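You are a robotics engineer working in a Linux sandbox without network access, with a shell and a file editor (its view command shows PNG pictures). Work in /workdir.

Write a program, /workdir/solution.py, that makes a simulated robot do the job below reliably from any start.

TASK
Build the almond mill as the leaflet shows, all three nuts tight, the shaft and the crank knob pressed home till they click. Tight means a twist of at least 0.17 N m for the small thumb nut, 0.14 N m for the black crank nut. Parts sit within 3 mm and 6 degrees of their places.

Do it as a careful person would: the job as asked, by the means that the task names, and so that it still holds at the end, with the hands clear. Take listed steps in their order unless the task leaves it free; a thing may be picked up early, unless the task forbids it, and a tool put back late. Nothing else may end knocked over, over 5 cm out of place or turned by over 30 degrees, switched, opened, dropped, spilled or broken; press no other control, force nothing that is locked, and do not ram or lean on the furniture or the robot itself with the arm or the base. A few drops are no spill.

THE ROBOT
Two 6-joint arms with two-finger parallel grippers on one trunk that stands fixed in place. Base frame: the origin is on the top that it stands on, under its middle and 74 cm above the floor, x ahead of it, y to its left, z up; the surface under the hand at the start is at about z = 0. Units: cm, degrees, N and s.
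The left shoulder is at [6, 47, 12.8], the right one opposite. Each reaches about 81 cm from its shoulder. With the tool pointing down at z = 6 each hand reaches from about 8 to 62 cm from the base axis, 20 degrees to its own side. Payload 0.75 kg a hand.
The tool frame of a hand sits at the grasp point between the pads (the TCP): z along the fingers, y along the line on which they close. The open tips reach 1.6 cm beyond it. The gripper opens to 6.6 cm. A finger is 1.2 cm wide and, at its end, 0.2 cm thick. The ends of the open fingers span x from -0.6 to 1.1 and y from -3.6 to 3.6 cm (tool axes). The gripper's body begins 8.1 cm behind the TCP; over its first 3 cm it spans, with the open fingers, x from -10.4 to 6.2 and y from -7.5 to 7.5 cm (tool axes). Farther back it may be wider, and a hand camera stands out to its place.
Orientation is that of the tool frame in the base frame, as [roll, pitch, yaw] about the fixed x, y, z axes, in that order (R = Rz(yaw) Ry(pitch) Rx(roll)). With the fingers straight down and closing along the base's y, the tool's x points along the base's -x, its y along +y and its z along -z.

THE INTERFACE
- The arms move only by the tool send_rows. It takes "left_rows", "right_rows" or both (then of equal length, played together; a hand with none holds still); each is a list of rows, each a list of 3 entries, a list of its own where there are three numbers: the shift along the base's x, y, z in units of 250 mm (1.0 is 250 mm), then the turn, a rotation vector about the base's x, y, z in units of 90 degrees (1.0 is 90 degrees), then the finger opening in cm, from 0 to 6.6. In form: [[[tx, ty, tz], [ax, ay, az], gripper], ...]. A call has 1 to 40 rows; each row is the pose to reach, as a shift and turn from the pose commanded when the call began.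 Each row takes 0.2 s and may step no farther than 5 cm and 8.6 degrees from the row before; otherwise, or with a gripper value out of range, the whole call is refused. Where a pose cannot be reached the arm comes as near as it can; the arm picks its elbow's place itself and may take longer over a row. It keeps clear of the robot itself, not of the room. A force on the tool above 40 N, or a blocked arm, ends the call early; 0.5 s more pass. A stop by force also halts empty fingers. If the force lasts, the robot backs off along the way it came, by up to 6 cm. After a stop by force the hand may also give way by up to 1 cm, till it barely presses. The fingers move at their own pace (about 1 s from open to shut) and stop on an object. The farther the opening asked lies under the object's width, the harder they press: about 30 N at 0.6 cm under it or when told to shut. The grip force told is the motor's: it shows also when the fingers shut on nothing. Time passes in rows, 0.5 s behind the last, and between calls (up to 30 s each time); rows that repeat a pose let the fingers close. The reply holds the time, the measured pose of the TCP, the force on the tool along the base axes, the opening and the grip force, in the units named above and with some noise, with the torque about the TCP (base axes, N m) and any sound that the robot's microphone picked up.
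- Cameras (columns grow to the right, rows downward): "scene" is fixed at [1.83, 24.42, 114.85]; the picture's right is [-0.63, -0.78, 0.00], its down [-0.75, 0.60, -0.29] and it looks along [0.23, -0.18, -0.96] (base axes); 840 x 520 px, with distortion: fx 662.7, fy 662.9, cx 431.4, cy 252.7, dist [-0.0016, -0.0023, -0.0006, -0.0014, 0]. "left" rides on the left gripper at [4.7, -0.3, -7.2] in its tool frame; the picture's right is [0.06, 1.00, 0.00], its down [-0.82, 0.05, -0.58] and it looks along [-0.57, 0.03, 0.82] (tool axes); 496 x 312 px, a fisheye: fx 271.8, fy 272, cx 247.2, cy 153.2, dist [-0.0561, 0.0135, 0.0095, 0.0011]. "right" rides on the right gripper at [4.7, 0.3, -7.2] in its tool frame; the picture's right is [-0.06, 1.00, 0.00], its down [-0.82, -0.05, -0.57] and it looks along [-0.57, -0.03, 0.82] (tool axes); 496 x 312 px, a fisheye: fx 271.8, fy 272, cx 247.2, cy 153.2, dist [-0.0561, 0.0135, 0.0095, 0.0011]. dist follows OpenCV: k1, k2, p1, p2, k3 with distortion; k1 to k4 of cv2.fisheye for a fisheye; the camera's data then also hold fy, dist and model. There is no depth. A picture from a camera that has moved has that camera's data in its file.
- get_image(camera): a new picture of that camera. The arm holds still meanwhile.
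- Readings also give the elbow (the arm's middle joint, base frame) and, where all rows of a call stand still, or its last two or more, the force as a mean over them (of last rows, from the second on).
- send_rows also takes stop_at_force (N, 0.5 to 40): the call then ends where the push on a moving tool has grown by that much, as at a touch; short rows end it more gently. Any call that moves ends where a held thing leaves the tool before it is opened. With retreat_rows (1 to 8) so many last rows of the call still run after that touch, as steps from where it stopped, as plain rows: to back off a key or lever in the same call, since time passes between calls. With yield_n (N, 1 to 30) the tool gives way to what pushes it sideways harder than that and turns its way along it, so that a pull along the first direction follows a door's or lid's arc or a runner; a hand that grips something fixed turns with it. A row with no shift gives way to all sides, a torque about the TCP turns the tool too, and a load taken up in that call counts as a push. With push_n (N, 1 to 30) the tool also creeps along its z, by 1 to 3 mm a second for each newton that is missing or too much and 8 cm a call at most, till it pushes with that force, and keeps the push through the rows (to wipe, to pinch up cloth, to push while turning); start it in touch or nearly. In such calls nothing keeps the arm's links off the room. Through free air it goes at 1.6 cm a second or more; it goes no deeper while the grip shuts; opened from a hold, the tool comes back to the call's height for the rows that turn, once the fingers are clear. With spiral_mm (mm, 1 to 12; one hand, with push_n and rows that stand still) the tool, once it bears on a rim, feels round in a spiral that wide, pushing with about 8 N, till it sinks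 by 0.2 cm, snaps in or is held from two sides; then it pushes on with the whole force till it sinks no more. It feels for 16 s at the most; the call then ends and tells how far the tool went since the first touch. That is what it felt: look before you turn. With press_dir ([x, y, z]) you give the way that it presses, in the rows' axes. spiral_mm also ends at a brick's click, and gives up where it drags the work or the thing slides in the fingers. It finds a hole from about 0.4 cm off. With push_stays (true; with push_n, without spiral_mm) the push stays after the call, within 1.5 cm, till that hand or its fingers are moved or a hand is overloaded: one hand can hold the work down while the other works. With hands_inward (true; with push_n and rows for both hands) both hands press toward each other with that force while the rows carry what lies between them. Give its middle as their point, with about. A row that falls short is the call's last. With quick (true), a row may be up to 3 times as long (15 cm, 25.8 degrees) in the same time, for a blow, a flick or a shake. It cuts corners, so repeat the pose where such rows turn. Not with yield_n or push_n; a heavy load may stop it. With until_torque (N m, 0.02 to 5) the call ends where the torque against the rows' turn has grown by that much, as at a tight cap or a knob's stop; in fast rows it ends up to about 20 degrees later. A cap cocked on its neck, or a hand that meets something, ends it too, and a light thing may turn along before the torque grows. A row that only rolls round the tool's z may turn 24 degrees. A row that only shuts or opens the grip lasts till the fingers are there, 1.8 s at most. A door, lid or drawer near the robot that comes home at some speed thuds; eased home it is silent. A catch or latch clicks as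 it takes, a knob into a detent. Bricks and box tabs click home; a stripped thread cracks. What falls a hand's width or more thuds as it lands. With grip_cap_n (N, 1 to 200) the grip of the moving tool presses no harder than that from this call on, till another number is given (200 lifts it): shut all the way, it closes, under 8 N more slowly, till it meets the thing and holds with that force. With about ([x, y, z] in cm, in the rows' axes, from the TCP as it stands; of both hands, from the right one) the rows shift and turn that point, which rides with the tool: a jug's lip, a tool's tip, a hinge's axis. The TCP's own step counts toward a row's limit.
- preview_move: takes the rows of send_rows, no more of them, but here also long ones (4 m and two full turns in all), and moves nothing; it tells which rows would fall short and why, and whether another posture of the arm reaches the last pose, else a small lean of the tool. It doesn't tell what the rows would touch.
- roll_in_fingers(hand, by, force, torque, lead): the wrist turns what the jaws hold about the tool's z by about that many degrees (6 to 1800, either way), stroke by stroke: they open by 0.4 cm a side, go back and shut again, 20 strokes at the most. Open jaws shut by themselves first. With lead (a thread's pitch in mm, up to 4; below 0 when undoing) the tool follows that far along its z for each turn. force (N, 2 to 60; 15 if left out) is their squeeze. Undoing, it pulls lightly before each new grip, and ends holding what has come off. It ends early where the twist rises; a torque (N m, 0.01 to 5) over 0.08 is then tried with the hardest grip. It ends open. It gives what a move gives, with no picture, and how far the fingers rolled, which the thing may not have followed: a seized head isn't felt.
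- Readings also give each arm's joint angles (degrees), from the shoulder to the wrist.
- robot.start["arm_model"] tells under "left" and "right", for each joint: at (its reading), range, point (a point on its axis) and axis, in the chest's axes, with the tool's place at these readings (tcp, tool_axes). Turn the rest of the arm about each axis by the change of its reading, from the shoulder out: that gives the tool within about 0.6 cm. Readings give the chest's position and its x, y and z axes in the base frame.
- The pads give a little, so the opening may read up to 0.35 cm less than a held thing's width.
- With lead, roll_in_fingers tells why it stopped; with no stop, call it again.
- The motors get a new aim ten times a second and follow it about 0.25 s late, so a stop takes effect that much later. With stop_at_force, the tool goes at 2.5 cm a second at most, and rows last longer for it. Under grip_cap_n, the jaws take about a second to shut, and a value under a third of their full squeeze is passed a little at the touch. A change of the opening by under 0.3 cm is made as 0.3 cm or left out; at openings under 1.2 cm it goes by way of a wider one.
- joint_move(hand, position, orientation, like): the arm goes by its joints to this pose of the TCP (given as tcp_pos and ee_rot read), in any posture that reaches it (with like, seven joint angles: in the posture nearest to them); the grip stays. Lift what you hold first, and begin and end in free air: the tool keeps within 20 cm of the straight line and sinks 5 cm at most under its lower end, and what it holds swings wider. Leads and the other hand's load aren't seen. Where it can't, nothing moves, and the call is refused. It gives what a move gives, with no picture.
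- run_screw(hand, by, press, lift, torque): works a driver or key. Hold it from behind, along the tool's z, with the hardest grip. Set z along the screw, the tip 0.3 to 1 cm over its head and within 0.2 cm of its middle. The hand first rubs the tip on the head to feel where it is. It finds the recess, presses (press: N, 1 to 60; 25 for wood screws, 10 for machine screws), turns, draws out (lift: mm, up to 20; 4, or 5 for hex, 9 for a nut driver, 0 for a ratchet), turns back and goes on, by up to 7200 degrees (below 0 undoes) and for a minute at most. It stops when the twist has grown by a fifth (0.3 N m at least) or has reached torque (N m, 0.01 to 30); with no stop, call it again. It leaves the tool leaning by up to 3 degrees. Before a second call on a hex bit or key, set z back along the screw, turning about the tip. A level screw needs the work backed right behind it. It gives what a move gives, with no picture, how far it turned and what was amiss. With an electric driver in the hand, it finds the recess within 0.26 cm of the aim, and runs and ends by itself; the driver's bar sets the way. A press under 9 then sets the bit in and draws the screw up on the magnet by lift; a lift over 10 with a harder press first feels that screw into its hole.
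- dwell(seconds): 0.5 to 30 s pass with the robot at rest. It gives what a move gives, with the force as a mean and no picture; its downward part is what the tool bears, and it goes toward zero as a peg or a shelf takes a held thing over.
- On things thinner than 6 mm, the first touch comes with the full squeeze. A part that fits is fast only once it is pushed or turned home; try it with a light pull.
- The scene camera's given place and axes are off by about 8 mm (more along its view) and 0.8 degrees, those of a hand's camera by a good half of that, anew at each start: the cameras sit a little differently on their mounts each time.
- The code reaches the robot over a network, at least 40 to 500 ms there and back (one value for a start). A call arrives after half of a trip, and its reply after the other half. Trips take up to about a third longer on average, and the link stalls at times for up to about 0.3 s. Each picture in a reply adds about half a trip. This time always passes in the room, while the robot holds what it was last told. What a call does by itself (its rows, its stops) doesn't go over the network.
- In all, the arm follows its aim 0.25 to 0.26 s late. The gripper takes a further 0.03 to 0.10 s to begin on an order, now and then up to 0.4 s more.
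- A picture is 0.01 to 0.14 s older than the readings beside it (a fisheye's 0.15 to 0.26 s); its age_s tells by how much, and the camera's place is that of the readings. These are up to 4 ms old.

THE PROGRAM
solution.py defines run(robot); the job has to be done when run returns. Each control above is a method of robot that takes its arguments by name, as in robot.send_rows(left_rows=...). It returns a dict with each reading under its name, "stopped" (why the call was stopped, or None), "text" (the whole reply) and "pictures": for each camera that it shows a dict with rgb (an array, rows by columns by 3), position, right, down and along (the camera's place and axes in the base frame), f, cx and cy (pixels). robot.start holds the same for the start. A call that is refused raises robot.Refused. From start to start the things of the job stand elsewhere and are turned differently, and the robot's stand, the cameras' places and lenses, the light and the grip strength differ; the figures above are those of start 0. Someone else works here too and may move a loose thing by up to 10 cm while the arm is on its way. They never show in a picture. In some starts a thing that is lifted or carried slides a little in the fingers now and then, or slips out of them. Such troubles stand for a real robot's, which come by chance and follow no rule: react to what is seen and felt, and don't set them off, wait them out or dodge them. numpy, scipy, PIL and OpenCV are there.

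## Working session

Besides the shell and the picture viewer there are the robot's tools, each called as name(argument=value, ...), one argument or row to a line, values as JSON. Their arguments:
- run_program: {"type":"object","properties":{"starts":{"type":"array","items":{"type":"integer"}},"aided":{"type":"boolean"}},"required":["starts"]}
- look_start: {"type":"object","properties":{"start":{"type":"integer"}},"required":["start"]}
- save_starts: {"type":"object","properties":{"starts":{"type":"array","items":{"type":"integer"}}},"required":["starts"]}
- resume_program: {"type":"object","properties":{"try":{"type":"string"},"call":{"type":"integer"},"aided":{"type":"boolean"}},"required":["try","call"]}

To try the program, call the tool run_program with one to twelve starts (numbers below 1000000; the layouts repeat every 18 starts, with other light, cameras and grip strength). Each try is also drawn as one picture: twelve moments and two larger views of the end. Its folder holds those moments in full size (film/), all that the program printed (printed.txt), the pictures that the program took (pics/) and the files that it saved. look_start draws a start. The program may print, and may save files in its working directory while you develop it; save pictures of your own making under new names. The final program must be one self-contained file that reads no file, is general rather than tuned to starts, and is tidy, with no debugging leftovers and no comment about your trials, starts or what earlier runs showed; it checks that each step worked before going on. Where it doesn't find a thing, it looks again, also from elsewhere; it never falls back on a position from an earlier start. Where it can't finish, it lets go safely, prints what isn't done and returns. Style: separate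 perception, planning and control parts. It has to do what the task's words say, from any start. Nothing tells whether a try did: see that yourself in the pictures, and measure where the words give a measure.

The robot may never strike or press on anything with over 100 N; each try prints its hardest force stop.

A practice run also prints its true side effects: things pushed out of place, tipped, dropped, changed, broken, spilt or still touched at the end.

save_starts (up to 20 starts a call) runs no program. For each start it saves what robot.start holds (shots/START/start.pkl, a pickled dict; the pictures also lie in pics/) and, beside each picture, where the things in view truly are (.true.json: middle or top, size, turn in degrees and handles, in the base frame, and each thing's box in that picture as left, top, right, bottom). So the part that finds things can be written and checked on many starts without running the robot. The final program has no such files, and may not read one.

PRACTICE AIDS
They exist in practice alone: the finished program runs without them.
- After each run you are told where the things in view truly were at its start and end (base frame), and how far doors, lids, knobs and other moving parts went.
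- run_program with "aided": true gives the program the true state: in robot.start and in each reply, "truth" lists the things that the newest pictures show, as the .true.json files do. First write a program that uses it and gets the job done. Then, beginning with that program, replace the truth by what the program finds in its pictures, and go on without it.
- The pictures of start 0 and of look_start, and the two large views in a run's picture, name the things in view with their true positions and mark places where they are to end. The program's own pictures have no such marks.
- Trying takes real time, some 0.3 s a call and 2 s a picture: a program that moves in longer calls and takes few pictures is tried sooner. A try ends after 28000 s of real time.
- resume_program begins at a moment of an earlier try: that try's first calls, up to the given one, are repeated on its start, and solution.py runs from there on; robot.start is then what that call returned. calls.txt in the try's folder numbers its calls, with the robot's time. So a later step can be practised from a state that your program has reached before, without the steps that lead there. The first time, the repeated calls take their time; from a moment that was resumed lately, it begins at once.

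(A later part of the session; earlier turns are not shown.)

```bash
cd /workdir/dev/src; cat 24_table.py 30_plan.py
```

```text
CELL = 0.25
STOREY = 0.5
TABLE = ((-4.0, 70.0), (-42.0, 62.0))


def bell(offsets):
    return np.exp(-0.5 * (offsets ** 2).sum(-1))


class TableMap:
    """What views agree on about a stretch of the table, as if seen from straight above."""

    def __init__(self, views, screens=(), bounds=TABLE):
        axes = [np.arange(*span, CELL) for span in bounds]
        self.points = np.stack(np.meshgrid(*axes, [0.0], indexing="ij"), -1)[:, :, 0]
        self.views, self._edges = views, {}
        self.masks = {view: (view.clear & ~view.covered_by(screens)).astype(np.uint8)
                      for view in views}

    def _from_above(self, view, level):
        """A view's tones on a level, and the cells that it shows there."""
        points = self.points + UP * level
        pixels = view.project(points).astype(np.float32)
        seen = cv2.remap(self.masks[view], pixels, None, cv2.INTER_NEAREST)
        seen = cv2.erode(seen, np.ones((3, 3), np.uint8)) * (unit(view.eye - points)[..., 2] > 0.5)
        return cv2.remap(view.tones, pixels, None, cv2.INTER_LINEAR), seen > 0

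    @cached_property
    def looks(self):
        """Each cell's middling tones, against those of the bare table."""
        layers = []
        for view in self.views:
            tones, seen = self._from_above(view, 0.8)
            layers.append(np.where(seen[..., None], tones - view.table_tones, np.nan))
        ranked = np.sort(layers, axis=0)
        count = np.isfinite(ranked).sum(0)
        middles = np.array([np.maximum(count - 1, 0), count]) // 2
        return np.nan_to_num(np.take_along_axis(ranked, middles, 0).mean(0))

    def edges(self, storey):
        """The edges on a level, as complex numbers with twice the angle of their normal."""
        if storey not in self._edges:
            total, weight = 0, 0.5
            for view in self.views:
                tones, seen = self._from_above(view, storey * STOREY)
                dx, dy = (cv2.Scharr(tones, cv2.CV_32F, *order) / 32 for order in ((0, 1), (1, 0)))
                doubled = ((dx + 1j * dy) ** 2).sum(2)
                total = total + seen * doubled / (np.abs(doubled) + 0.06 ** 2)
                weight = weight + seen
            self._edges[storey] = (total / weight).astype(np.complex64)
        return self._edges[storey]

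    def covered(self, things, margin):
        """Mask of the cells on or near the things."""
        mask = np.zeros(self.points.shape[:2], np.uint8)
        for thing in things:
            cells = (apply(thing.pose, thing.kind.shape.hull) - self.points[0, 0])[:, 1::-1] / CELL
            cv2.fillConvexPoly(mask, cv2.convexHull(np.rint(cells).astype(np.int32)), 1)
        return cv2.distanceTransform(1 - mask, cv2.DIST_L2, 3) * CELL <= margin

    def likeness(self, kind, known):
        """How much the ground round each cell is coloured like a kind, known things left out."""
        look = np.array(kind.look)
        leeway = np.array([0.5, 0.08, 0.1]) + np.abs(look) * (0, 0.4, 0.4)
        like = bell((self.looks - look) / leeway) * ~self.covered(known, 0.3)
        size = 1 + 2 * int(0.4 * (kind.shape.high - kind.shape.low)[:2].min() / CELL)
        return cv2.blur(like, (size, size)) * ~self.covered(known, 0.5)

    def matches(self, shape, cells, yaws):
        """How well a shape's upper edges fit with its middle on each cell, for each turn."""
        points, directions = shape.edges(1e3 * UP, 0.3 + shape.radius / 10)
        level = (np.abs(directions[:, 2]) < 0.8) & ~shape.hides(points + 0.01 * UP, 1e3 * UP)
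        points = points[level] - shape.middle * (1, 1, 0)
        normals = unit(directions[level, :2]) @ (1j, 1)
        weights = (np.abs(normals ** 2 - normals[:, None] ** 2) < 0.7).sum(1) ** -0.5
        storeys, order = np.unique(np.rint(points[:, 2] / STOREY), return_inverse=True)
        margin = int(shape.radius / CELL) + 2
        edges = np.array([np.pad(self.edges(storey), margin) for storey in storeys])
        strides = np.array(edges.strides) // edges.itemsize
        halves = points[:, 0] > 0, points[:, 0] <= 0
        starts = (cells + margin) @ strides[1:]
        for yaw in yaws:
            steps = np.c_[order, np.rint(apply(turn_z(yaw), points)[:, :2] / CELL).astype(int)]
            factors = normals ** 2 * np.exp(-2j * np.radians(yaw)) * weights
            yield np.minimum(*(sum(edges.take(starts + step) * complex(factor)
                                   for step, factor in zip(steps[half] @ strides, factors[half])).real
                               / weights[half].sum() for half in halves))

    def candidates(self, kind, count, known):
        """The likeliest poses of a kind beside the known things, each with its likeness."""
        shape, likeness = kind.shape, self.likeness(kind, known)
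        possible = likeness > (0.3 if shape.radius > 6 and shape.height > 2.3 else 0.01)
        spots, likeness = self.points[possible], likeness[possible]
        yaws = np.arange(0, kind.period or 1, 4.0)
        scores = np.array(list(self.matches(shape, np.argwhere(possible), yaws)))
        best, found = scores.max(0) * (1 + likeness), []
        while len(found) < count and best.max(initial=0) > 0.1:
            index = best.argmax()
            middle = upright(spots[index], yaws[scores[:, index].argmax()])
            found.append((likeness[index], middle @ shift(*-shape.middle[:2])))
            best[norm(spots - spots[index]) < max(2, (shape.high - shape.low)[:2].min() / 3)] = 0
        return found


def nearest_views(views, shape, pose, count=5):
    middle = apply(pose, shape.middle)
    shown = [view for view in views if view.shows(apply(pose, shape.hull), 0.2).mean() > 0.4]
    return sorted(shown, key=lambda view: norm(view.eye - middle))[:count]


def bodies_near(things, pose, but=None):
    return [thing.body for thing in things
            if thing is not but and flat_distance(thing.pose, pose) < 8 + thing.kind.shape.radius]


def best_quarter(views, kind, pose, others):
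    """The best fit near a pose, among the quarter turns that cover about the same ground."""
    shape = kind.shape
    length, width, _ = shape.high - shape.low
    poses = [pose @ shift(*shape.middle) @ turn_z(yaw) @ shift(*-shape.middle)
             for yaw in range(0, kind.period or 1, 90 if abs(length - width) < 0.5 else 180)]
    return max((locate(views, shape, pose, 0.6, 3 * bool(kind.period), others) for pose in poses),
               key=lambda fit: fit.support)


def sightings(table, kind, count, known):
    """Things of a kind that the map's views may show beside the known ones, with their scores."""
    for likeness, pose in table.candidates(kind, count, known):
        views = nearest_views(table.views, kind.shape, pose)
        if views:
            fit = best_quarter(views, kind, pose, bodies_near(known, pose))
            yield fit.support + 0.15 * likeness, Thing(kind, fit.pose)


def recognise(table, wanted, known, least=0.5):
    """One thing for each wanted kind that the map's views show beside the known things."""
    sites, offers = [], []
    for kind in dict.fromkeys(wanted):
        count = wanted.count(kind) + (4 if kind.shape.height < 4 else 1)
        for score, thing in sightings(table, kind, count, known):
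            site = next((number for number, other in enumerate(sites)
                         if flat_distance(other, thing.pose) < 1.8), len(sites))
            sites[site:site + 1] = [thing.pose]
            offers.append((score, site, thing))
    scores, poses = np.zeros((len(wanted), len(sites))), {}
    for score, site, thing in sorted(offers, key=first):
        scores[[kind is thing.kind for kind in wanted], site] = score
        poses[thing.kind, site] = thing.pose
    return [Thing(wanted[row], poses[wanted[row], site])
            for row, site in zip(*linear_sum_assignment(-np.maximum(scores, least))) if scores[row, site] > least]


def tumbled_fit(views, kind, point, others):
    """The best fit of a kind that rests near a point, turned any way; a panel may lie aslant."""
    shape, aslant = kind.shape, kind.standing is PANEL
    size = norm(shape.hull[:, :2] - shape.middle[:2]).max()
    coarse = [view.shrunk(2 if size < 2.2 else 4) for view in views]
    step, within = 1.5 / coarse[0].scale(point), 4 if aslant else 1.5
    middle = point + UP * (shape.middle[2] + aslant)
    offsets = offsets_within(step, within, within, 1.4 * aslant)
    for body, place in others:
        offsets = offsets[body.clearance(apply(inverse(place), middle + offsets)) > 0.1]
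    if not len(offsets):
        return Fit(shift(*point), 0.0, 0)
    poses = [upright(middle, yaw) @ turn_x(slant) @ shift(*-shape.middle)
             for yaw in np.arange(0, kind.period or 1, np.degrees(1.5 * step / size))
             for slant in (range(-36, 49, 12) if aslant else [0])]
    lift, lean = (1, 8) if aslant else (0.03, 0.3)
    fits = [refine(views, shape, pose, (1, 1, lift, lean, lean, 8 * bool(kind.period)), others,
                   shift(*shape.middle), reach=7)
            for _, pose in search(coarse, shape, poses, offsets, others, keep=8)]
    for fit in fits:
        aligned, _ = search(views, shape, [fit.pose], np.zeros((1, 3)), others, doubt=40)[0]
        fit.support = (fit.support + aligned) / 2
    return max(fits, key=lambda fit: fit.support)


def identify(views, guess, known):
    """How a part lies near where it is guessed to be: a score, and the thing.

    Round sides show fainter edges than rims do, which is made up for where a part lies on them.
    """
    others, options = bodies_near(known, guess.pose), []
    for kind in attitudes(guess.kind.standing):
        level = guess.pose[2, 3] * (kind is SHAFT)
        fit = tumbled_fit(views, kind, np.array([*guess.middle[:2], level]), others)
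        on_round_side = kind.period and not kind.standing.period
        options.append((fit.support + 0.06 * on_round_side, Thing(kind, fit.pose)))
    best = max(options, key=first)[1]; log('IDENT', best.kind.name, len(views), *['%.0f:%.2f' % (tilt_of(t.kind.lie), s) for s, t in options], show(best.kind.standing, best.pose @ best.kind.lie), truth(best.kind, best.pose)); [mark(view, best.kind.standing, best.pose @ best.kind.lie) for view in views]  #D
    return max(options, key=first)


def find_leaflet(points):
    """The leaning board on which most of the features lie, as a list of one thing or none."""
    points = points[points[:, 2] > 2]
    if len(points) < 60:
        return []
    a, b, c = np.random.default_rng(0).choice(points, (3, 200))
    normals = unit(np.cross(b - a, c - a))
    near = (np.abs(((points - a[:, None]) * normals[:, None]).sum(2)) < 0.4) & (norm(normals) > 0.5)[:, None]
    points = points[near[near.sum(1).argmax()]]
    normal = np.linalg.svd(points - points.mean(0), full_matrices=False)[2][2]
    across = unit(np.cross(UP, normal))
    pose = make_pose(points.mean(0), np.c_[across, np.cross(normal, across), normal])
    low, high = np.percentile(apply(inverse(pose), points), (0.3, 99.7), axis=0)
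    board = block(low[0] - 2, high[0] + 2, -pose[2, 3] / pose[2, 1], high[1] + 2.5, -0.2, 0.2)
    return [Thing(Kind("leaflet", SILVER, Shape(board)), pose)]


class Clutter:
    """How high things may stand that are neither bare table nor known, cm by cm."""

    CORNER, STEP = np.array([-10.0, -60.0]), 1.5

    def __init__(self, views, things):
        axes = np.arange(self.CORNER[0], 75), np.arange(self.CORNER[1], 66), np.arange(1, 14) * self.STEP
        points = np.stack(np.meshgrid(*axes, indexing="ij"), -1)
        shown = free = 0
        for view in views:
            pixels = view.project(points).astype(np.float32).reshape(len(points), -1, 2)
            masks = np.dstack([view.clear, self._accounted_for(view, things)]).astype(np.uint8)
            marks = cv2.remap(masks, pixels, None, cv2.INTER_NEAREST).reshape(*points.shape[:3], 2)
            steep = unit(view.eye - points)[..., 2] > 0.6
            shown, free = shown + marks[..., 0] * steep, free + marks[..., 1] * steep
        self.heights = np.cumprod((free <= 0.2 * shown) & (shown > 0), axis=2).sum(2) * self.STEP

    @staticmethod
    def _accounted_for(view, things):
        busy = cv2.GaussianBlur(view.edge_maps.max(0), (0, 0), 2)
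        odd = ((bell((view.tones - view.table_tones) / (0.45, 0.08, 0.08)) < 0.5)
               | (busy > np.median(busy[view.clear]) + 0.22))
        known = cv2.dilate(view.covered_by(things).astype(np.uint8), np.ones((11, 11), np.uint8))
        odd = (odd & (known == 0) | ~view.clear).astype(np.uint8)
        disc = cv2.getStructuringElement(cv2.MORPH_ELLIPSE, (31, 31))
        return cv2.morphologyEx(odd, cv2.MORPH_CLOSE, disc) == 0

    def __call__(self, points):
        """From 0 for a point clear of the clutter to 1 for a point well inside it."""
        heights = map_coordinates(self.heights, (points[:, :2] - self.CORNER).T, order=1)
        return np.clip((1.2 * heights - points[:, 2]) / 4, 0, 1)
# ======================================================================================
# PLANNING
# ======================================================================================

FARTHEST = 0.985
# How far arm and hand may stand out sideways beyond the shoulder, where no camera looks.
OVERHANG = 11.5
# With its hand nearer to the shoulder than this, the robot may find its own body in the way.
NEAREST = 19.0
# How far before a thing a level hand stops to look at it.
STANDOFF = 6.0
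FITTER = "left"
TILTS = (0, 7, -7, 15, -15, 25, -25, 33, -33, 40, -40, 45, -45, 50, -50)


@dataclass
class Choice:
    """A grip with its tilt, the tool's pose for it, and how much speaks against it.

    into: the kind as which the thing is to be put down.
    placing: the tool's pose in that kind's axes.
    """

    cost: float
    hand: str
    grip: Grip
    tilt: float
    tool: np.ndarray
    into: Kind = None
    placing: np.ndarray = None

    @property
    def stance(self):
        """The tool's pose in the part's axes."""
        return self.grip.tool(self.tilt)


NO_CHOICE = Choice(np.inf, None, None, 0, None)


class Planner:
    """Chooses grips, places and ways that the arms reach and that touch nothing."""

    def __init__(self, kinematics, things):
        self.kinematics, self.things = kinematics, things
        self.clutter = lambda points: np.zeros(len(points))
        self.nearest, self.failures = NEAREST - 2, []

    def posture_cost(self, hand, tool, roll=100):
        arm = self.kinematics[hand]
        angles = arm.solve(tool)
        if angles is None:
            return np.inf
        room = np.minimum(angles - arm.limits[:, 0], arm.limits[:, 1] - angles)
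        stretch = norm(arm.wrist(tool)) / (arm.upper + arm.fore)
        if (room.min() < 5 or stretch > FARTHEST or angles[4] < 15 or abs(angles[3]) > roll
                or angles[2] > 152 or arm.hand_gap(tool) < self.nearest
                or max(arm.overhang(angles), arm.hand_overhang(tool)) > OVERHANG):
            return np.inf
        return (max(0, stretch - 0.89) ** 2 * 400 + max(0, 35 - angles[4]) / 20
                + max(0, 20 - room.min()) / 15 + abs(angles[5]) / 400 + abs(angles[3]) / 200
                + max(0, arm.overhang(angles) - OVERHANG + 2) / 2
                + max(0, NEAREST - arm.hand_gap(tool)) ** 2 / 2)

    def contact_cost(self, points, margin, ignored=()):
        """Grows as the points come nearer than the margin to a thing."""
        gaps = []
        for thing in self.things:
            shape, pose = thing.body
            near = norm(points[:, :2] - pose[:2, 3]) < shape.radius + margin + 1
            if near.any() and thing not in ignored:
                gaps.append(shape.clearance(apply(inverse(pose), points[near])).min())
        return float(np.sum(np.maximum(0, 1 - np.array(gaps) / margin) ** 2))

    def tool_cost(self, hand, tool, opening, rise, ignored=()):
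        """What speaks against a tool pose and against the way straight up from it."""
        cost = max(self.posture_cost(hand, tool), self.posture_cost(hand, raised(tool, rise)))
        if not np.isfinite(cost):
            return cost
        body, roots, fingers = (apply(tool, points) for points in (
            HAND_POINTS, both_fingers(FINGER_ROOT, opening), both_fingers(FINGER_POINTS, opening)))
        worked_on = self.mill_under(apply(tool, PAD))
        return (cost + 8 * self.contact_cost(body, 2.0, worked_on) + 2 * self.contact_cost(body, 0.1)
                + 8 * self.contact_cost(roots, 1.8, [*ignored, *worked_on])
                + 3 * self.contact_cost(fingers, 0.8, [*ignored, *worked_on])
                + 6 * max(0, 1.5 - body[:, 2].min()) ** 2
                + 6 * self.clutter(np.vstack([body, fingers])).max()
                + sum(norm(apply(tool, HAND_POINTS[0]) - apply(failure, HAND_POINTS[0])) < 4
                      for failure in self.failures))

    def mill_under(self, point):
        """The mill's parts, if the point is over its base."""
        mill = [thing for thing in self.things if thing.fitted]
        over = any(np.abs(apply(inverse(thing.pose), point)[:2]).max() < BASE.shape.high[0]
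                   for thing in mill if thing.kind is BASE)
        return mill if over else []

    def best_turn(self, hand, kind, pose, held, opening, rise, ignored=()):
        """The best tool pose, with its cost, among the turns that leave a part looking alike."""
        tools = [pose @ turn_z(yaw) @ held for yaw in range(0, 360, kind.period or 15)]
        return min(((self.tool_cost(hand, tool, opening, rise, ignored), tool) for tool in tools),
                   key=first)

    def transfer(self, hand, thing, goal, rise, into=None, tilt_cost=0.12):
        """The best grip with which one hand takes a thing from its place to a goal."""
        best, into = NO_CHOICE, into or thing.kind
        for tilt, grip in itertools.product(TILTS, thing.kind.grips):
            held = grip.tool(tilt)
            placing = into.lie @ inverse(thing.kind.lie) @ held
            steepest = max(abs(tilt), tilt_of(placing @ DOWN))
            cost = steepest * tilt_cost if steepest < max(TILTS) + 1 else np.inf
            if cost < best.cost:
                taking, tool = self.best_turn(hand, thing.kind, thing.pose, held, grip.opening,
                                              4.0, [thing])
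                cost += taking
            if cost < best.cost:
                cost += self.best_turn(hand, into, goal, placing, grip.width + 0.8, rise, [thing])[0]
            if cost < best.cost:
                best = Choice(cost, hand, grip, tilt, tool, into, placing)
        return best

    def pinch(self, thing, grip, guide):
        """The best way for a level hand to take a thing and its guide between its fingers."""
        best = NO_CHOICE
        points = np.vstack([HAND_POINTS, both_fingers(FINGER_POINTS, WIDEST)])
        for hand, lean, yaw in itertools.product(HANDS, (90, -90), range(0, 360, 10)):
            grip = replace(grip, lean=lean, yaw=yaw)
            way = [thing.pose @ grip.tool(0) @ shift(z=-back) for back in (0, STANDOFF / 2, STANDOFF)]
            cost = max(self.posture_cost(hand, tool, roll=150) for tool in (*way, raised(way[-1], 8)))
            if cost < best.cost:
                swept = np.vstack([apply(tool, points) for tool in way])
                cost += 8 * (self.contact_cost(swept, 1.5, [thing, guide]) + self.clutter(swept).max())
            if cost < best.cost:
                best = Choice(cost, hand, grip, 0, way[0])
        return best

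    def free_spots(self, thing, hand, into):
        """Points where a hand can set a thing down for the fitting hand, the best first."""
        spots = np.array([(x, y, 0.0) for x in range(14, 46, 2) for y in range(-8, 46, 2)])
        shape, room = into.shape, np.full(len(spots), 5.0)
        radius = norm(shape.hull[:, :2] - shape.middle[:2]).max()
        for other in self.things:
            if other is not thing:
                clearance = other.kind.shape.clearance(apply(inverse(other.pose), spots + UP / 2))
                room = np.minimum(room, clearance - radius - min(other.kind.shape.height, 10) / 4)
        reaches = np.array([norm(spots[:, :2] - self.kinematics[name].shoulder[:2])
                            for name in (hand, FITTER)])
        costs = (norm(spots - thing.pose[:3, 3]) / 15 + (5 - room) ** 2 / 5
                 + np.maximum(0, np.abs(reaches - 43) - 11).sum(0))
        usable = (room > 0) & (self.clutter(spots) < 0.1)
        while usable.any():
            spot = spots[np.where(usable, costs, np.inf).argmin()]
            usable &= norm(spots - spot) > 4
            yield spot

    def stagings(self, thing, into):
        """Ways to set a thing down on a free place, each as a cost, a choice and a pose."""
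        fallen, least = thing.kind.righted is not None, np.inf
        yaws = yaw_of(thing.pose) + np.arange(0, into.period * fallen or 1, 45)
        for rank, *spots in zip(range(10 if fallen else 4),
                                *(self.free_spots(thing, hand, into) for hand in HANDS)):
            if least <= rank:
                break
            for (hand, spot), yaw in itertools.product(zip(HANDS, spots), yaws):
                pose = upright(spot, yaw) @ shift(*-into.shape.middle[:2])
                choice = self.transfer(hand, thing, pose, 3.0, into, tilt_cost=0.05)
                least = min(least, choice.cost + 0.3 * rank)
                yield choice.cost + 0.3 * rank, choice, pose

    def staging(self, thing):
        """A choice and a free place that bring a thing nearer to how the fitting hand takes it."""
        options = self.stagings(thing, thing.kind.righted or thing.kind)
        return min(options, key=first, default=(np.inf, NO_CHOICE, None))[1:]

    def delivery(self, thing, goal, rise):
        """How to take a thing toward its goal: a choice, and a place if it has to stop between."""
        if thing.kind.righted:
            return self.righting(thing, goal, rise)
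        direct = self.transfer(FITTER, thing, goal, rise)
        if direct.cost > (6 if thing.kind is PANEL else 0.8) and thing.kind is not SHAFT:
            staged, spot = self.staging(thing)
            if np.isfinite(staged.cost):
                second = self.transfer(FITTER, Thing(thing.kind, spot), goal, rise)
                if staged.cost + second.cost + 0.5 < direct.cost:
                    return staged, spot
        return direct, None

    def righting(self, thing, goal, rise):
        """The delivery of a fallen part; where it is hard to turn, it is first laid elsewhere."""
        into, later = thing.kind.righted, copy(self)
        later.things = [other for other in self.things if other is not thing]

        def cost_at(pose):
            laid = Thing(thing.kind, pose)
            if into is SHAFT:
                return later.transfer(FITTER, laid, goal, rise, into, 0.05).cost
            return min(later.transfer(hand, laid, pose, 3, into, 0.05).cost for hand in HANDS)

        if into is SHAFT:
            choice, spot = self.transfer(FITTER, thing, goal, rise, into, 0.05), None
        else:
            choice, spot = self.staging(thing)
        options = [(choice.cost, choice, spot)]
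        if choice.cost > 5:
            options += [(cost + cost_at(pose) + 1, choice, pose)
                        for cost, choice, pose in self.stagings(thing, thing.kind) if cost < 20]
        return min(options, key=first)[1:]

    def hemmed_in(self, base):
        """The loose parts that would be hard to get at beside the mill, as it is by their step."""
        seats, later = {BASE: base.pose}, copy(self)
        for step in LEAFLET:
            for thing in self.things:
                if (thing.kind is step.kind and not thing.kind.rest
                        and flat_distance(thing.pose, base.pose) < 18
                        and later.staging(thing)[0].cost > max(3, self.staging(thing)[0].cost + 1.5)):
                    yield thing
            seats[step.kind] = seats[step.guide] @ step.seat
            later.things = later.things + [Thing(step.kind, seats[step.kind])]

    def slide(self, base):
        """A post by which to draw the base nearer, and the shift; none if it stands near enough."""
        arm = self.kinematics[FITTER]
        posts = sorted((base.pose @ shift(x, y) for x in (-5.3, 5.3) for y in (-5.3, 5.3)),
                       key=lambda post: norm(post[:3, 3] - arm.shoulder))
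        if norm(arm.wrist(raised(posts[-1] @ DOWN, 10))) < 0.955 * (arm.upper + arm.fore):
            return None, None
        toward = unit((arm.shoulder - base.pose[:3, 3]) * (1, 1, 0))
        foot = apply(base.pose, grid(((-7.8, 7.8), (-7.8, 7.8), (0.5, 0.5)), 0.8))
        shifts = [length * apply(turn_z(angle), toward)
                  for length in (4.2, 3.6, 3.0, 2.4) for angle in range(-50, 51, 10)]
        best = max(shifts, key=lambda step: step @ toward - 4 * self.contact_cost(foot + step, 1.0, [base]))
        return Thing(POST, posts[0]), shift(*best)

    def vantage(self, hands, point, distance, liking):
        """A hand and a tool pose from which its camera has a point between the open fingers."""
        best = (np.inf, None, None)
        for back, tilt, hand, yaw in itertools.product(distance + np.array([0, 3, 7]), (10, -10, 30, -25),
                                                       hands, range(0, 360, 20)):
            tool = shift(*point) @ turn_z(yaw) @ turn_y(tilt) @ DOWN @ shift(0.4 * back - 3, 0, -back)
            cost = (back - distance) / 5 + abs(tilt - 10) / 40 + liking(tool)
            if cost < best[0]:
                best = min(best, (cost + self.tool_cost(hand, tool, WIDEST, 0), hand, tool),
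                           key=first)
        return best[1:]

    def overview(self, hand, tool, turns=(75, -75, 45, -45, 0)):
        """A pose above a tool pose at which the open hand, turned aside, is clear of all things."""
        options = []
        for turn, rise in itertools.product(turns, np.arange(3, 13, 1.5)):
            pose = raised(tool, rise) @ turn_z(turn)
            x, y = (inverse(pose) @ tool)[:2, 3]
            pose = self.within_reach(hand, pose @ shift(max(0, x - 1.5), y))
            points = apply(pose, np.vstack([both_fingers(FINGER_POINTS, WIDEST), HAND_POINTS]))
            options.append((self.contact_cost(points, 1.5) + self.clutter(points).max() + rise / 100
                            + max(0, 2 - points[:, 2].min())
                            + max(0, abs((inverse(pose) @ tool)[1, 3]) - 1) / 6
                            - abs(turn) / 400 + min(self.posture_cost(hand, pose), 20) / 10, pose))
        return min(options, key=first)[1]

    def twist_range(self, hand, tool, opening):
        """The longest span of the last joint's angles in which the hand touches nothing."""
        arm = self.kinematics[hand]
        angles = arm.solve(self.within_reach(hand, tool))

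        def free(twist_angle):
            points = apply(arm.forward(np.r_[angles[:5], twist_angle]),
                           np.vstack([HAND_POINTS, both_fingers(FINGER_ROOT, opening)]))
            return self.contact_cost(points, 1.0) == 0

        twists = np.linspace(*(arm.limits[5] + (22, -22)), 32)
        span = max((list(run) for clear, run in itertools.groupby(twists, free) if clear),
                   key=len, default=twists)
        return span[0], span[-1]

    def within_reach(self, hand, tool):
        """The pose, moved to or from the shoulder as far as the arm needs it."""
        arm = self.kinematics[hand]
        longest = FARTHEST * (arm.upper + arm.fore)
        tool = raised(tool, min(0, longest - 5 - arm.wrist(tool)[2]))
        wrist = arm.wrist(tool)
        outward = unit(wrist[:2])
        tool = shift(*outward * min(0, np.sqrt(longest ** 2 - wrist[2] ** 2) - norm(wrist[:2]))) @ tool
        angles = arm.solve(tool)
        while norm(arm.wrist(tool)) < longest and (
                angles is None or angles[1] < 0 and arm.overhang(angles) > OVERHANG
                or arm.hand_gap(tool) < self.nearest + 2.5):
            tool = shift(*outward / 4) @ tool
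            angles = arm.solve(tool)
        tool = arm.forward(np.clip(angles, arm.limits[:, 0] + 3, arm.limits[:, 1] - 3))
        return shift(y=np.sign(arm.shoulder[1]) * min(0, OVERHANG - arm.hand_overhang(tool))) @ tool

    def route(self, hand, start, end, opening, load=None, ignored=()):
        """Poses that lead up, across and down; load: points carried, in the tool's axes."""
        arm = self.kinematics[hand]
        points = np.vstack([HAND_POINTS[::3], both_fingers(FINGER_POINTS[::2], opening)]
                           + ([] if load is None else [load]))
        options = []
        lowest = min(start[2, 3], end[2, 3])
        for level in np.arange(lowest, max(lowest + 4, 36), 2.5):
            ends = [[self.within_reach(hand, raised(pose, rise))
                     for rise in np.linspace(0, max(0, level - pose[2, 3]), 6)]
                    for pose in (start, end)]
            here, there = (arm.solve(column[-1]) for column in ends)
            count = int(np.abs((there - here) * (1, 1, 1, 0.5, 0.5, 0.3)).max() / 2.5) + 3
            across = [self.within_reach(hand, arm.forward(angles))
                      for angles in np.linspace(here, there, count)]
            swept = np.vstack([apply(pose, points) for pose in across])
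            cost = (self.contact_cost(swept, 3.0, ignored) + self.clutter(swept).max()
                    + max(0, 3 - swept[:, 2].min()))
            options.append((cost + 0.004 * level, ends[0] + across + ends[1][::-1]))
            if cost < 0.01:
                break
        return min(options, key=first)[1]
```

```bash
cd /workdir/dev/src; cat 40_control.py 45_skills.py
```

```text
# ======================================================================================
# CONTROL
# ======================================================================================

# Half the angle through which each joint's aim moves before its friction gives way.
JOINT_PLAY = np.array([0.28, 0.58, 0.36, 0.1, 0.03, 0.2])
# Degrees by which shoulder and elbow give way for each cm that the wrist lies out from them.
JOINT_SAG = 0.0215
# The share of a joint's shortfall that is made up for in its next move.
JOINT_LEARNING = np.array([0, 0.2, 0.2, 0.15, 0.15, 0.15])
# N m for each radian that a joint is kept from its aim.
JOINT_STIFFNESS = np.array([43, 265, 227, 78, 37, 10.4])
# N cm of the shoulder's friction that show in the force read while the arm sinks.
SHOULDER_FRICTION = 115


class Setback(Exception):
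    """A step that did not work out."""


class FellShort(Setback):
    """A pose that the robot would not take."""


class GiveUp(Exception):
    """A reason why the job cannot be finished."""


class Link:
    """The robot, with its newest readings."""

    def __init__(self, robot):
        self.robot, self.readings = robot, dict(robot.start)
        self.replies = []

    def call(self, control, **arguments):
        try:
            reply = getattr(self.robot, control)(**arguments)
        except self.robot.Refused as refusal:
            raise Setback(f"the robot refused {control}: {refusal}") from refusal
        self.readings.update(reply)
        self.replies.append(reply["text"])
        return reply

    def clicked_since(self, count):
        return any(line.startswith("heard") and ("snap" in line or "click" in line)
                   for text in self.replies[count:] for line in text.splitlines())


def lead_after(lead, step):
    """By how much the joints' aims have to lead them for a step."""
    return lead + np.clip(np.abs(step) / 0.12, 0, 1) * (np.sign(step) * JOINT_PLAY - lead)


class Arm:
    """Moves one hand to true poses, allowing for its calibration, its sag and its friction."""

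    def __init__(self, link, hand):
        self.link, self.hand = link, hand
        start = link.readings
        self.kinematics = Kinematics(start["arm_model"][hand], np.array(start["chest position"]))
        self.calibration = Calibration(self.kinematics)
        self.ordered_opening = WIDEST
        self.lead, self.bias = np.zeros(6), np.zeros(6)
        self.order, self.anchored = self._order_for(self.angles), False

    def _reading(self, name):
        return np.array(self.link.readings[f"{self.hand}_{name}"], float)

    @property
    def opening(self):
        return float(self._reading("gripper_width"))

    @property
    def force(self):
        return self._reading("wrist_force")

    @property
    def bearing(self):
        """N with which the sinking tool bears on something, as told by the shoulder's load."""
        lever, force = self.read_tool[:3, 3] - self.kinematics.shoulder, self.force
        reach = norm(lever[:2])
        return force[2] - (force[:2] @ lever[:2] / reach * lever[2] + SHOULDER_FRICTION) / reach

    @property
    def torque(self):
        return float(self._reading("ft_torque")[2])

    @property
    def read_angles(self):
        return self.kinematics.angles(self._reading("joint angles"))

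    @property
    def read_tool(self):
        return make_pose(self._reading("tcp_pos"),
                         self.kinematics.forward(self.read_angles)[:3, :3])

    @property
    def tool(self):
        return self.calibration.correction(self.read_angles) @ self.read_tool

    @property
    def angles(self):
        return self.angles_for(self.tool)

    def angles_for(self, pose):
        angles = self.kinematics.solve(pose)
        if angles is None:
            raise Setback(f"a pose lies beyond the {self.hand} arm's reach")
        return angles

    def look(self):
        picture = self.link.call("get_image", camera=self.hand)["pictures"][self.hand]
        return View(picture, self.calibration, self.read_angles, self.read_tool, self.opening)

    def _order_for(self, aim):
        """The angles to command so that joints without friction would rest at the aim."""
        arm = self.kinematics
        fore = arm.fore * np.sin(np.radians(aim[1] + aim[2]))
        upper = arm.upper * np.sin(np.radians(aim[1] + arm.crook))
        sag = JOINT_SAG * np.array([0, upper + fore, fore, 0, 0, 0])
        return aim + self.bias - sag - self.calibration.joints

    @property
    def aim(self):
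        angles = self.angles
        return angles + self.order - self._order_for(angles)

    def anchor(self):
        """Commands the present pose outright, so that rows start from a known one."""
        pose = self.kinematics.forward(self.order)
        self.link.call("joint_move", hand=self.hand, position=pose[:3, 3].tolist(),
                       orientation=Rotation.from_matrix(pose[:3, :3]).as_euler("xyz", True).tolist(),
                       like=self._reading("joint angles").tolist())
        self.anchored = True

    def _send(self, orders, **options):
        """Sends a row for each set of joint orders."""
        forward = self.kinematics.forward
        leap = np.abs((orders[0] - self.order) / (3.5, 3.5, 4, 7, 7, 23)).max()
        orders = [*np.linspace(self.order, orders[0], int(leap) + 2)[1:], *orders[1:]]
        for start in range(0, len(orders), 40):
            origin, batch = forward(self.order), orders[start:start + 40]
            rows = [[((pose[:3, 3] - origin[:3, 3]) / 25).tolist(),
                     (rotation_between(origin, pose) / 90).tolist(), self.ordered_opening]
                    for pose in map(forward, batch)]
            reply = self.link.call("send_rows", **{f"{self.hand}_rows": rows}, **options)
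            self.order = batch[-1]
            if reply["stopped"] or "out of reach" in reply["text"]:
                self.lead = np.zeros(6)
                self.order, self.anchored = self._order_for(self.angles), False
                if reply["stopped"]:
                    raise Setback(f"the {self.hand} arm was stopped: {reply['stopped']}")
                raise FellShort(f"the {self.hand} arm fell short of a pose")

    def play(self, aims, touching=False, **options):
        """Moves the joints' aims. In free air, what they fall short by is made up for next time."""
        before, steps = self.angles, np.diff([self.aim, *aims], axis=0)
        self._send([self._order_for(aim) for aim in aims], **options)
        for step in steps:
            self.lead = np.clip(self.lead + step, -JOINT_PLAY, JOINT_PLAY)
        lag = aims[-1] - self.angles
        stuck = np.abs(self.angles - before) < 0.25
        self.lead[stuck] = np.clip(lag, -JOINT_PLAY, JOINT_PLAY)[stuck]
        if not touching:
            self.learn(lag - self.lead)

    def learn(self, shortfall):
        self.bias = self.bias + JOINT_LEARNING * np.clip(shortfall, -0.5, 0.5)

    def stay(self, rows=1, **options):
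        self.play([self.aim] * rows, **options)

    def past_friction(self, path):
        """Aims with which the joints follow a path of angles even where they turn back."""
        aims, lead = [], self.lead
        for angles, step in zip(path, np.diff([self.angles, *path], axis=0)):
            lead = lead_after(lead, step)
            aims.append(angles + lead)
        return aims

    def follow(self, way, pace=3.8, swing=7.5, rest=0, **options):
        """Moves along poses by at most pace cm and swing degrees a row, easing in and out."""
        way = [self.tool, *way]
        rows = [max(norm(b[:3, 3] - a[:3, 3]) / pace, norm(rotation_between(a, b)) / swing, 1e-6)
                for a, b in zip(way, way[1:])]
        marks = np.r_[0, np.cumsum(rows)]
        steps = np.ones(int(np.ceil(marks[-1])))
        if marks[-1] * pace > 3:
            steps = np.r_[0.4, steps, 0.5, 0.2]
        spots = np.interp(np.cumsum(steps) / steps.sum() * marks[-1], marks, np.arange(len(way)))
        legs = np.minimum(spots.astype(int), len(way) - 2)
        path = [self.angles_for(blend(way[leg], way[leg + 1], spot - leg))
                for leg, spot in zip(legs, spots)]
        aims = self.past_friction(path)
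        self.play(aims + aims[-1:] * rest, **options)

    def move(self, target, pace=1.5, rest=1, **options):
        self.follow([target], pace, 5, rest, **options)

    def home_in(self, target, within=0.15, pace=1.0):
        """Moves to a pose, and aims beyond it for as long as the soft joints fall short of it."""
        aim = target
        for _ in range(4):
            self.move(aim, pace, rest=2, touching=True)
            short = (target - self.tool)[:3, 3]
            log('  home', short)  #D
            if norm(short) < within:
                break
            aim = shift(*0.8 * short) @ aim

    def give(self, angles):
        """Degrees by which the joints' aims lead them for each N that the pads push down."""
        forward = self.kinematics.forward
        sinking = [apply(forward(angles), PAD)[2] - apply(forward(angles + nudge), PAD)[2]
                   for nudge in 0.01 * np.eye(6)]
        return np.degrees(np.array(sinking) / 100 / np.radians(0.01) / JOINT_STIFFNESS)

    def strain(self, angles, force):
        """Aims for the joints with which the pads push down by a force at these angles."""
        lead = force * self.give(angles)
        return angles + lead + np.clip(lead / 0.1, -1, 1) * JOINT_PLAY

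    def roll(self, twist_angle, pace=22.0, **options):
        """Turns the last joint alone to an angle."""
        aim = self.aim
        count = int(np.ceil(abs(twist_angle - aim[5]) / pace + 1e-6))
        self.play([np.r_[aim[:5], angle] for angle in
                          np.linspace(aim[5], twist_angle, count + 1)[1:]], touching=True, **options)

    def set_opening(self, opening, **options):
        self.ordered_opening = float(np.clip(opening, 0, WIDEST))
        self.stay(2, touching=True, **options)



def station(x, y, z, yaw=0, tilt=0, lean=0):
    return shift(x, y, z) @ turn_z(yaw) @ turn_y(tilt) @ turn_x(lean) @ DOWN


REST = {"left": station(34, 42, 26), "right": station(30, -36, 26, 20)}


@dataclass
class Hold:
    """A thing in an arm's fingers, with its pose in the tool's axes."""

    arm: Arm
    thing: Thing
    grip: Grip
    pose: np.ndarray

    @property
    def gone(self):
        return self.arm.opening < 0.4 * self.grip.width

    def regard_as(self, kind):
        """Goes over to the axes of another attitude of the part."""
        self.pose = self.pose @ self.thing.kind.lie @ inverse(kind.lie)
        self.thing.kind = kind


class Hands:
    """Both arms, of which only one at a time is away from its rest."""

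    def __init__(self, link, things):
        self.arms = {hand: Arm(link, hand) for hand in HANDS}
        self.planner = Planner({hand: arm.kinematics for hand, arm in self.arms.items()}, things)
        self.away = set(HANDS)

    def rest(self, hand):
        if hand in self.away:
            arm = self.arms[hand]
            arm.follow(self.planner.route(hand, arm.tool, REST[hand], arm.opening))
            self.away.remove(hand)

    def travel(self, hand, end, hold=None):
        """Takes a hand to a pose through free air: empty and open, or with what it holds."""
        for other in set(HANDS) - {hand}:
            self.rest(other)
        self.away.add(hand)
        arm, end = self.arms[hand], self.planner.within_reach(hand, end)
        if hold is None:
            arm.ordered_opening = WIDEST
            arm.follow(self.planner.route(hand, arm.tool, end, WIDEST), rest=2)
            if not arm.anchored:
                arm.anchor()
        else:
            load = apply(hold.pose, hold.thing.kind.shape.hull)
            arm.follow(self.planner.route(hand, arm.tool, end, arm.opening, load, [hold.thing]),
                       pace=3.0, rest=2)
        return arm


class Plunge:
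    """Takes a held thing up and down a goal's axis in fine steps, and feels what stops it.

    Only the wrist steers sideways, as the other joints have too much friction for that. Round
    the gate, the height at which a touch is expected, the arm sinks in its softest way.
    """

    def __init__(self, arm, held, goal, gate=0.0):
        self.arm, self.held, self.goal, self.gate = arm, held, goal, gate
        self.aside, self.wanted, self.posture = np.zeros(3), self.height, arm.angles
        self.error, self.free_bearing, self.glides = np.zeros(4), 0.0, 0.7
        at_gate = self._straight(gate)
        give = arm.give(at_gate) * (0, 1, 1, 0, 0, 0)
        wrists = [arm.kinematics.wrist(arm.kinematics.forward(at_gate + lead)) for lead in (0, give)]
        self.bend = give / (wrists[0] - wrists[1])[2] + at_gate - self._straight(gate - 1)

    def _offset(self, tool):
        local = inverse(self.goal) @ tool @ self.held
        return np.array([local[0, 3], local[1, 3], yaw_of(local), local[2, 3]])

    @property
    def offset(self):
        """Where the thing is in the goal's axes: x, y, turn and height."""
        return self._offset(self.arm.tool)

    @property
    def height(self):
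        return self.offset[3]

    @property
    def bearing(self):
        return self.arm.bearing - self.free_bearing

    def _straight(self, height):
        return self.arm.angles_for(self.goal @ shift(z=height) @ inverse(self.held))

    def _posture(self, height):
        forward, angles = self.arm.kinematics.forward, self._straight(height - self.error[3])
        angles[1:3] += self.bend[1:3] * np.clip(self.gate - height, -1, 0.6)
        angles[0] = self.arm.angles[0]
        miss, *nudged = (self._offset(forward(angles + nudge))[:3]
                         for nudge in np.vstack([np.zeros(6), 0.01 * np.eye(6)[3:]]))
        angles[3:] -= np.linalg.solve((np.array(nudged) - miss).T / 0.01,
                                      miss + self.error[:3] - self.aside)
        return angles

    def go(self, height, wobble=()):
        """Moves to a height; the wrist then goes through the wobble's angles."""
        arm, aims = self.arm, []
        lead, count = arm.lead, 1 + int(np.ceil(abs(height - self.wanted) / 1.2))
        for level in np.linspace(self.wanted, height, count + 1)[1:]:
            posture = self._posture(level)
            lead = lead_after(lead, posture - self.posture) * (0, 1, 1, 0, 0, 0)
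            self.wanted, self.posture = level, posture
            aims.append(posture + lead)
        aims += [aims[-1] + (0, 0, 0, *angles) for angles in wobble]
        # The robot leaves out very small steps; a swing of the waist's aim within its play
        # makes it take them.
        swing = np.eye(6)[0] * min(0.22, 8 / norm(arm.kinematics.wrist(arm.tool)[:2]))
        arm.play([*(aims + swing), aims[-1] - swing], touching=True)
        arm.lead = lead
        log('  go %.2f' % height, 'lag %.2f' % (self.height - height), 'bear %.1f' % self.bearing, 'miss', self.offset[:3] - self.aside, 'err', self.error)  #D

    def glide(self, height):
        """Sinks to a height through free air, and learns how the arm strays in that."""
        before = self.height
        self.go(height)
        if self.height < before - 0.15 and self.bearing < 2:
            self.glides += 1
            self.error += (self.offset - (*self.aside, height)) / self.glides
            self.free_bearing += np.clip(self.bearing, -1.5, 1) / (self.glides + 1)

    def approach(self, height, wary=False):
        """Comes down to a height; if wary, a touch on the way is a setback."""
        if norm(self.offset[:2]) > 0.3 or abs(self.offset[2]) > 3:
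            start = np.clip(self.height - 0.5, height + 1.5, height + 2)
            self.arm.move(self.goal @ shift(z=start) @ inverse(self.held))
            self.wanted, self.posture = self.height, self.arm.angles
        for above in (0.9, 0.45, 0):
            self.glide(height + above)
            if wary and self.bearing > 4 and self.height > self.wanted + 0.3:
                raise Setback("something is in the hand's way")

    def grasp(self, width):
        """Shuts the fingers at the goal; a little higher if they touch the table or a wider part."""
        self.go(0)
        if self.bearing > 2:
            self.go(self.height + 0.15)
        self.arm.set_opening(0, grip_cap_n=200)
        if 0.03 < (excess := self.arm.opening - width) < 0.5:
            log('REGRIP', excess)  #D
            self.arm.set_opening(width + 1.2)
            self.go(self.wanted + excess + 0.1)
            self.arm.set_opening(0)

    def sink(self, floor, firmness, stride=0.9):
        """Sinks till the thing bears with firmness N; tells whether it got to the floor instead."""
        for _ in range(40):
            if self.height <= floor:
                return True
            if self.bearing > firmness or self.height - self.wanted > 1.2:
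                return False
            strained = self.height - self.wanted > 0.2 and self.bearing > 0.5
            step = 0.2 if strained else np.clip(self.wanted - max(floor, 0), 0.3, stride)
            self.go(self.wanted - step)
        return False

    def tap(self, entry, depth):
        """Tries a part on its guide; tells whether it went in well beyond the entry."""
        self.go(entry - depth)
        return self.sink(entry - 0.45, 1.5, 0.3)

    def feel_rim(self):
        """Touches the guide well off its middle, and tells at what height that was."""
        aside, self.aside = self.aside, np.array([0, 0.5, 0])
        self.approach(self.gate + 0.35)
        self.tap(self.gate, 0.3)
        rim = np.clip(self.height, self.gate - 0.2, self.gate + 0.2)
        log('RIM %.2f' % (self.height - self.gate), self.offset, self.bearing)  #D
        self.back_off(aside)
        return rim

    def back_off(self, aside):
        """Lifts the thing off what it bears on, and holds it over another spot."""
        level = self.height
        self.go(level + 0.8)
        self.aside = np.array(aside)
        self.glide(level + 0.35)

    def settle(self, seated, leeway):
        """Takes a part that has entered down to its seat; tells whether it got that low."""
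        self.aside = np.clip(self.offset[:3] / 2, -leeway / 3, leeway / 3)
        self.sink(-0.7, 2.5)
        for size in (1, 1, 1.5, 2):
            if self.height > seated:
                self.jiggle(size)
                self.sink(-0.7, 2 + size)
                log('JIG', self.offset)  #D
        for _ in range(4):
            if self.height > seated or norm(self.offset[:2]) < 0.6 * leeway or leeway > 0.3:
                break
            self.back_off(self.aside - self.offset[:3] / 2)
            self.sink(-0.7, 1.5)
        return self.height < seated

    def jiggle(self, size, push=0.35):
        """Lets the wrist wobble while the arm bears down, to free a part that binds."""
        rows = np.arange(1, 25)[:, None]
        wobble = size * np.array([0.8, 0.5, 1.5]) * np.sin(2 * np.pi * rows / (12, 4.8, 8))
        self.go(self.height - push, wobble)


def press(arm, most=28):
    """Pushes down ever harder, up to most N; tells whether something was heard to click."""
    angles, height, heard = arm.angles, arm.tool[2, 3], len(arm.link.replies)
    for force in np.arange(7, most + 1, 3):
        arm.play([arm.strain(angles, force)] * 3, touching=True)
        log('  press', force, arm.tool[:3, 3], 'bear %.1f' % arm.bearing)  #D
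        if arm.link.clicked_since(heard) or arm.tool[2, 3] < height - 0.7:
            break
    arm.play([arm.angles] * 2, touching=True)
    return arm.link.clicked_since(heard)


def squeeze(arm):
    """Shuts the fingers ever harder and opens them; tells whether something was heard to click."""
    heard = len(arm.link.replies)
    for force in (14, 24, 200):
        arm.set_opening(0, grip_cap_n=force)
        arm.stay(3, touching=True)
        if arm.link.clicked_since(heard):
            break
    arm.set_opening(WIDEST)
    return arm.link.clicked_since(heard)


class Spanner:
    """Runs a nut down its thread with the fingers, stroke by stroke, and tightens it."""

    LIGHT_GRIP = 18
    FRICTION = 0.1

    def __init__(self, arm, tool, width, twists):
        self.arm, self.width, (self.low, self.high) = arm, width, twists
        self.posture = arm.angles_for(tool)

    def _at(self, twist_angle):
        return np.r_[self.posture[:5], twist_angle]

    def _let_go(self):
        self.arm.play([self._at(self.arm.angles[5])], touching=True)
        self.arm.set_opening(self.width + 1.1)

    def _take_hold(self, grip):
        arm, start = self.arm, self.arm.kinematics.forward(self._at(self.low))
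        self._let_go()
        arm.roll(self.low)
        if flat_distance(arm.tool, start) > 0.2:
            arm.move(start, touching=True)
        arm.set_opening(0, grip_cap_n=grip)

    def _resisted(self, since):
        """Tells by the twist, or by the fingers' rolling off to a side, that the nut has stopped."""
        arm = self.arm
        if arm.torque > self.FRICTION + 0.12 or flat_distance(arm.tool, since) > 0.25:
            return True
        if arm.torque < self.FRICTION + 0.065:
            return False
        arm.stay(4, touching=True)
        return arm.torque > self.FRICTION + 0.05

    def _stroke(self, step, push):
        """One turn of the wrist with a light grip; tells whether it met resistance."""
        arm = self.arm
        self._take_hold(self.LIGHT_GRIP)
        if push:
            arm.play([arm.strain(self._at(self.low), 3)], touching=True)
        while arm.aim[5] < self.high - 25:
            before = arm.tool
            arm.roll(min(arm.aim[5] + step, self.high - 20))
            log('  screw aim %.0f Tz %.2f' % (arm.aim[5], arm.torque), (arm.tool - arm.kinematics.forward(self.posture))[:3, 3], arm.opening)  #D
            if self._resisted(before):
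                return True
        return False

    def _tighten(self, torque):
        """Twists with a full grip in ever longer jerks, as the shaft creeps along if they are slow."""
        arm = self.arm
        self._take_hold(200)
        start = arm.tool
        for jerk in (3, 3, 3, 4, 4, 5, 5, 6):
            arm.roll(arm.aim[5] + jerk)
            log('  tighten aim %.1f lag %.2f Tz %.2f' % (arm.aim[5], arm.aim[5] - arm.angles[5], arm.torque), (arm.tool - arm.kinematics.forward(self.posture))[:3, 3], arm.opening)  #D
            if arm.torque - self.FRICTION > 1.5 * torque:
                return True
            if flat_distance(arm.tool, start) > 0.4:
                break
        return False

    def screw(self, torque):
        """Tells whether the nut became tight."""
        for stroke in range(16):
            if self._stroke(55 if stroke < 3 else 18, stroke % 8 < 2) and self._tighten(torque):
                self._let_go()
                return True
        return False
```

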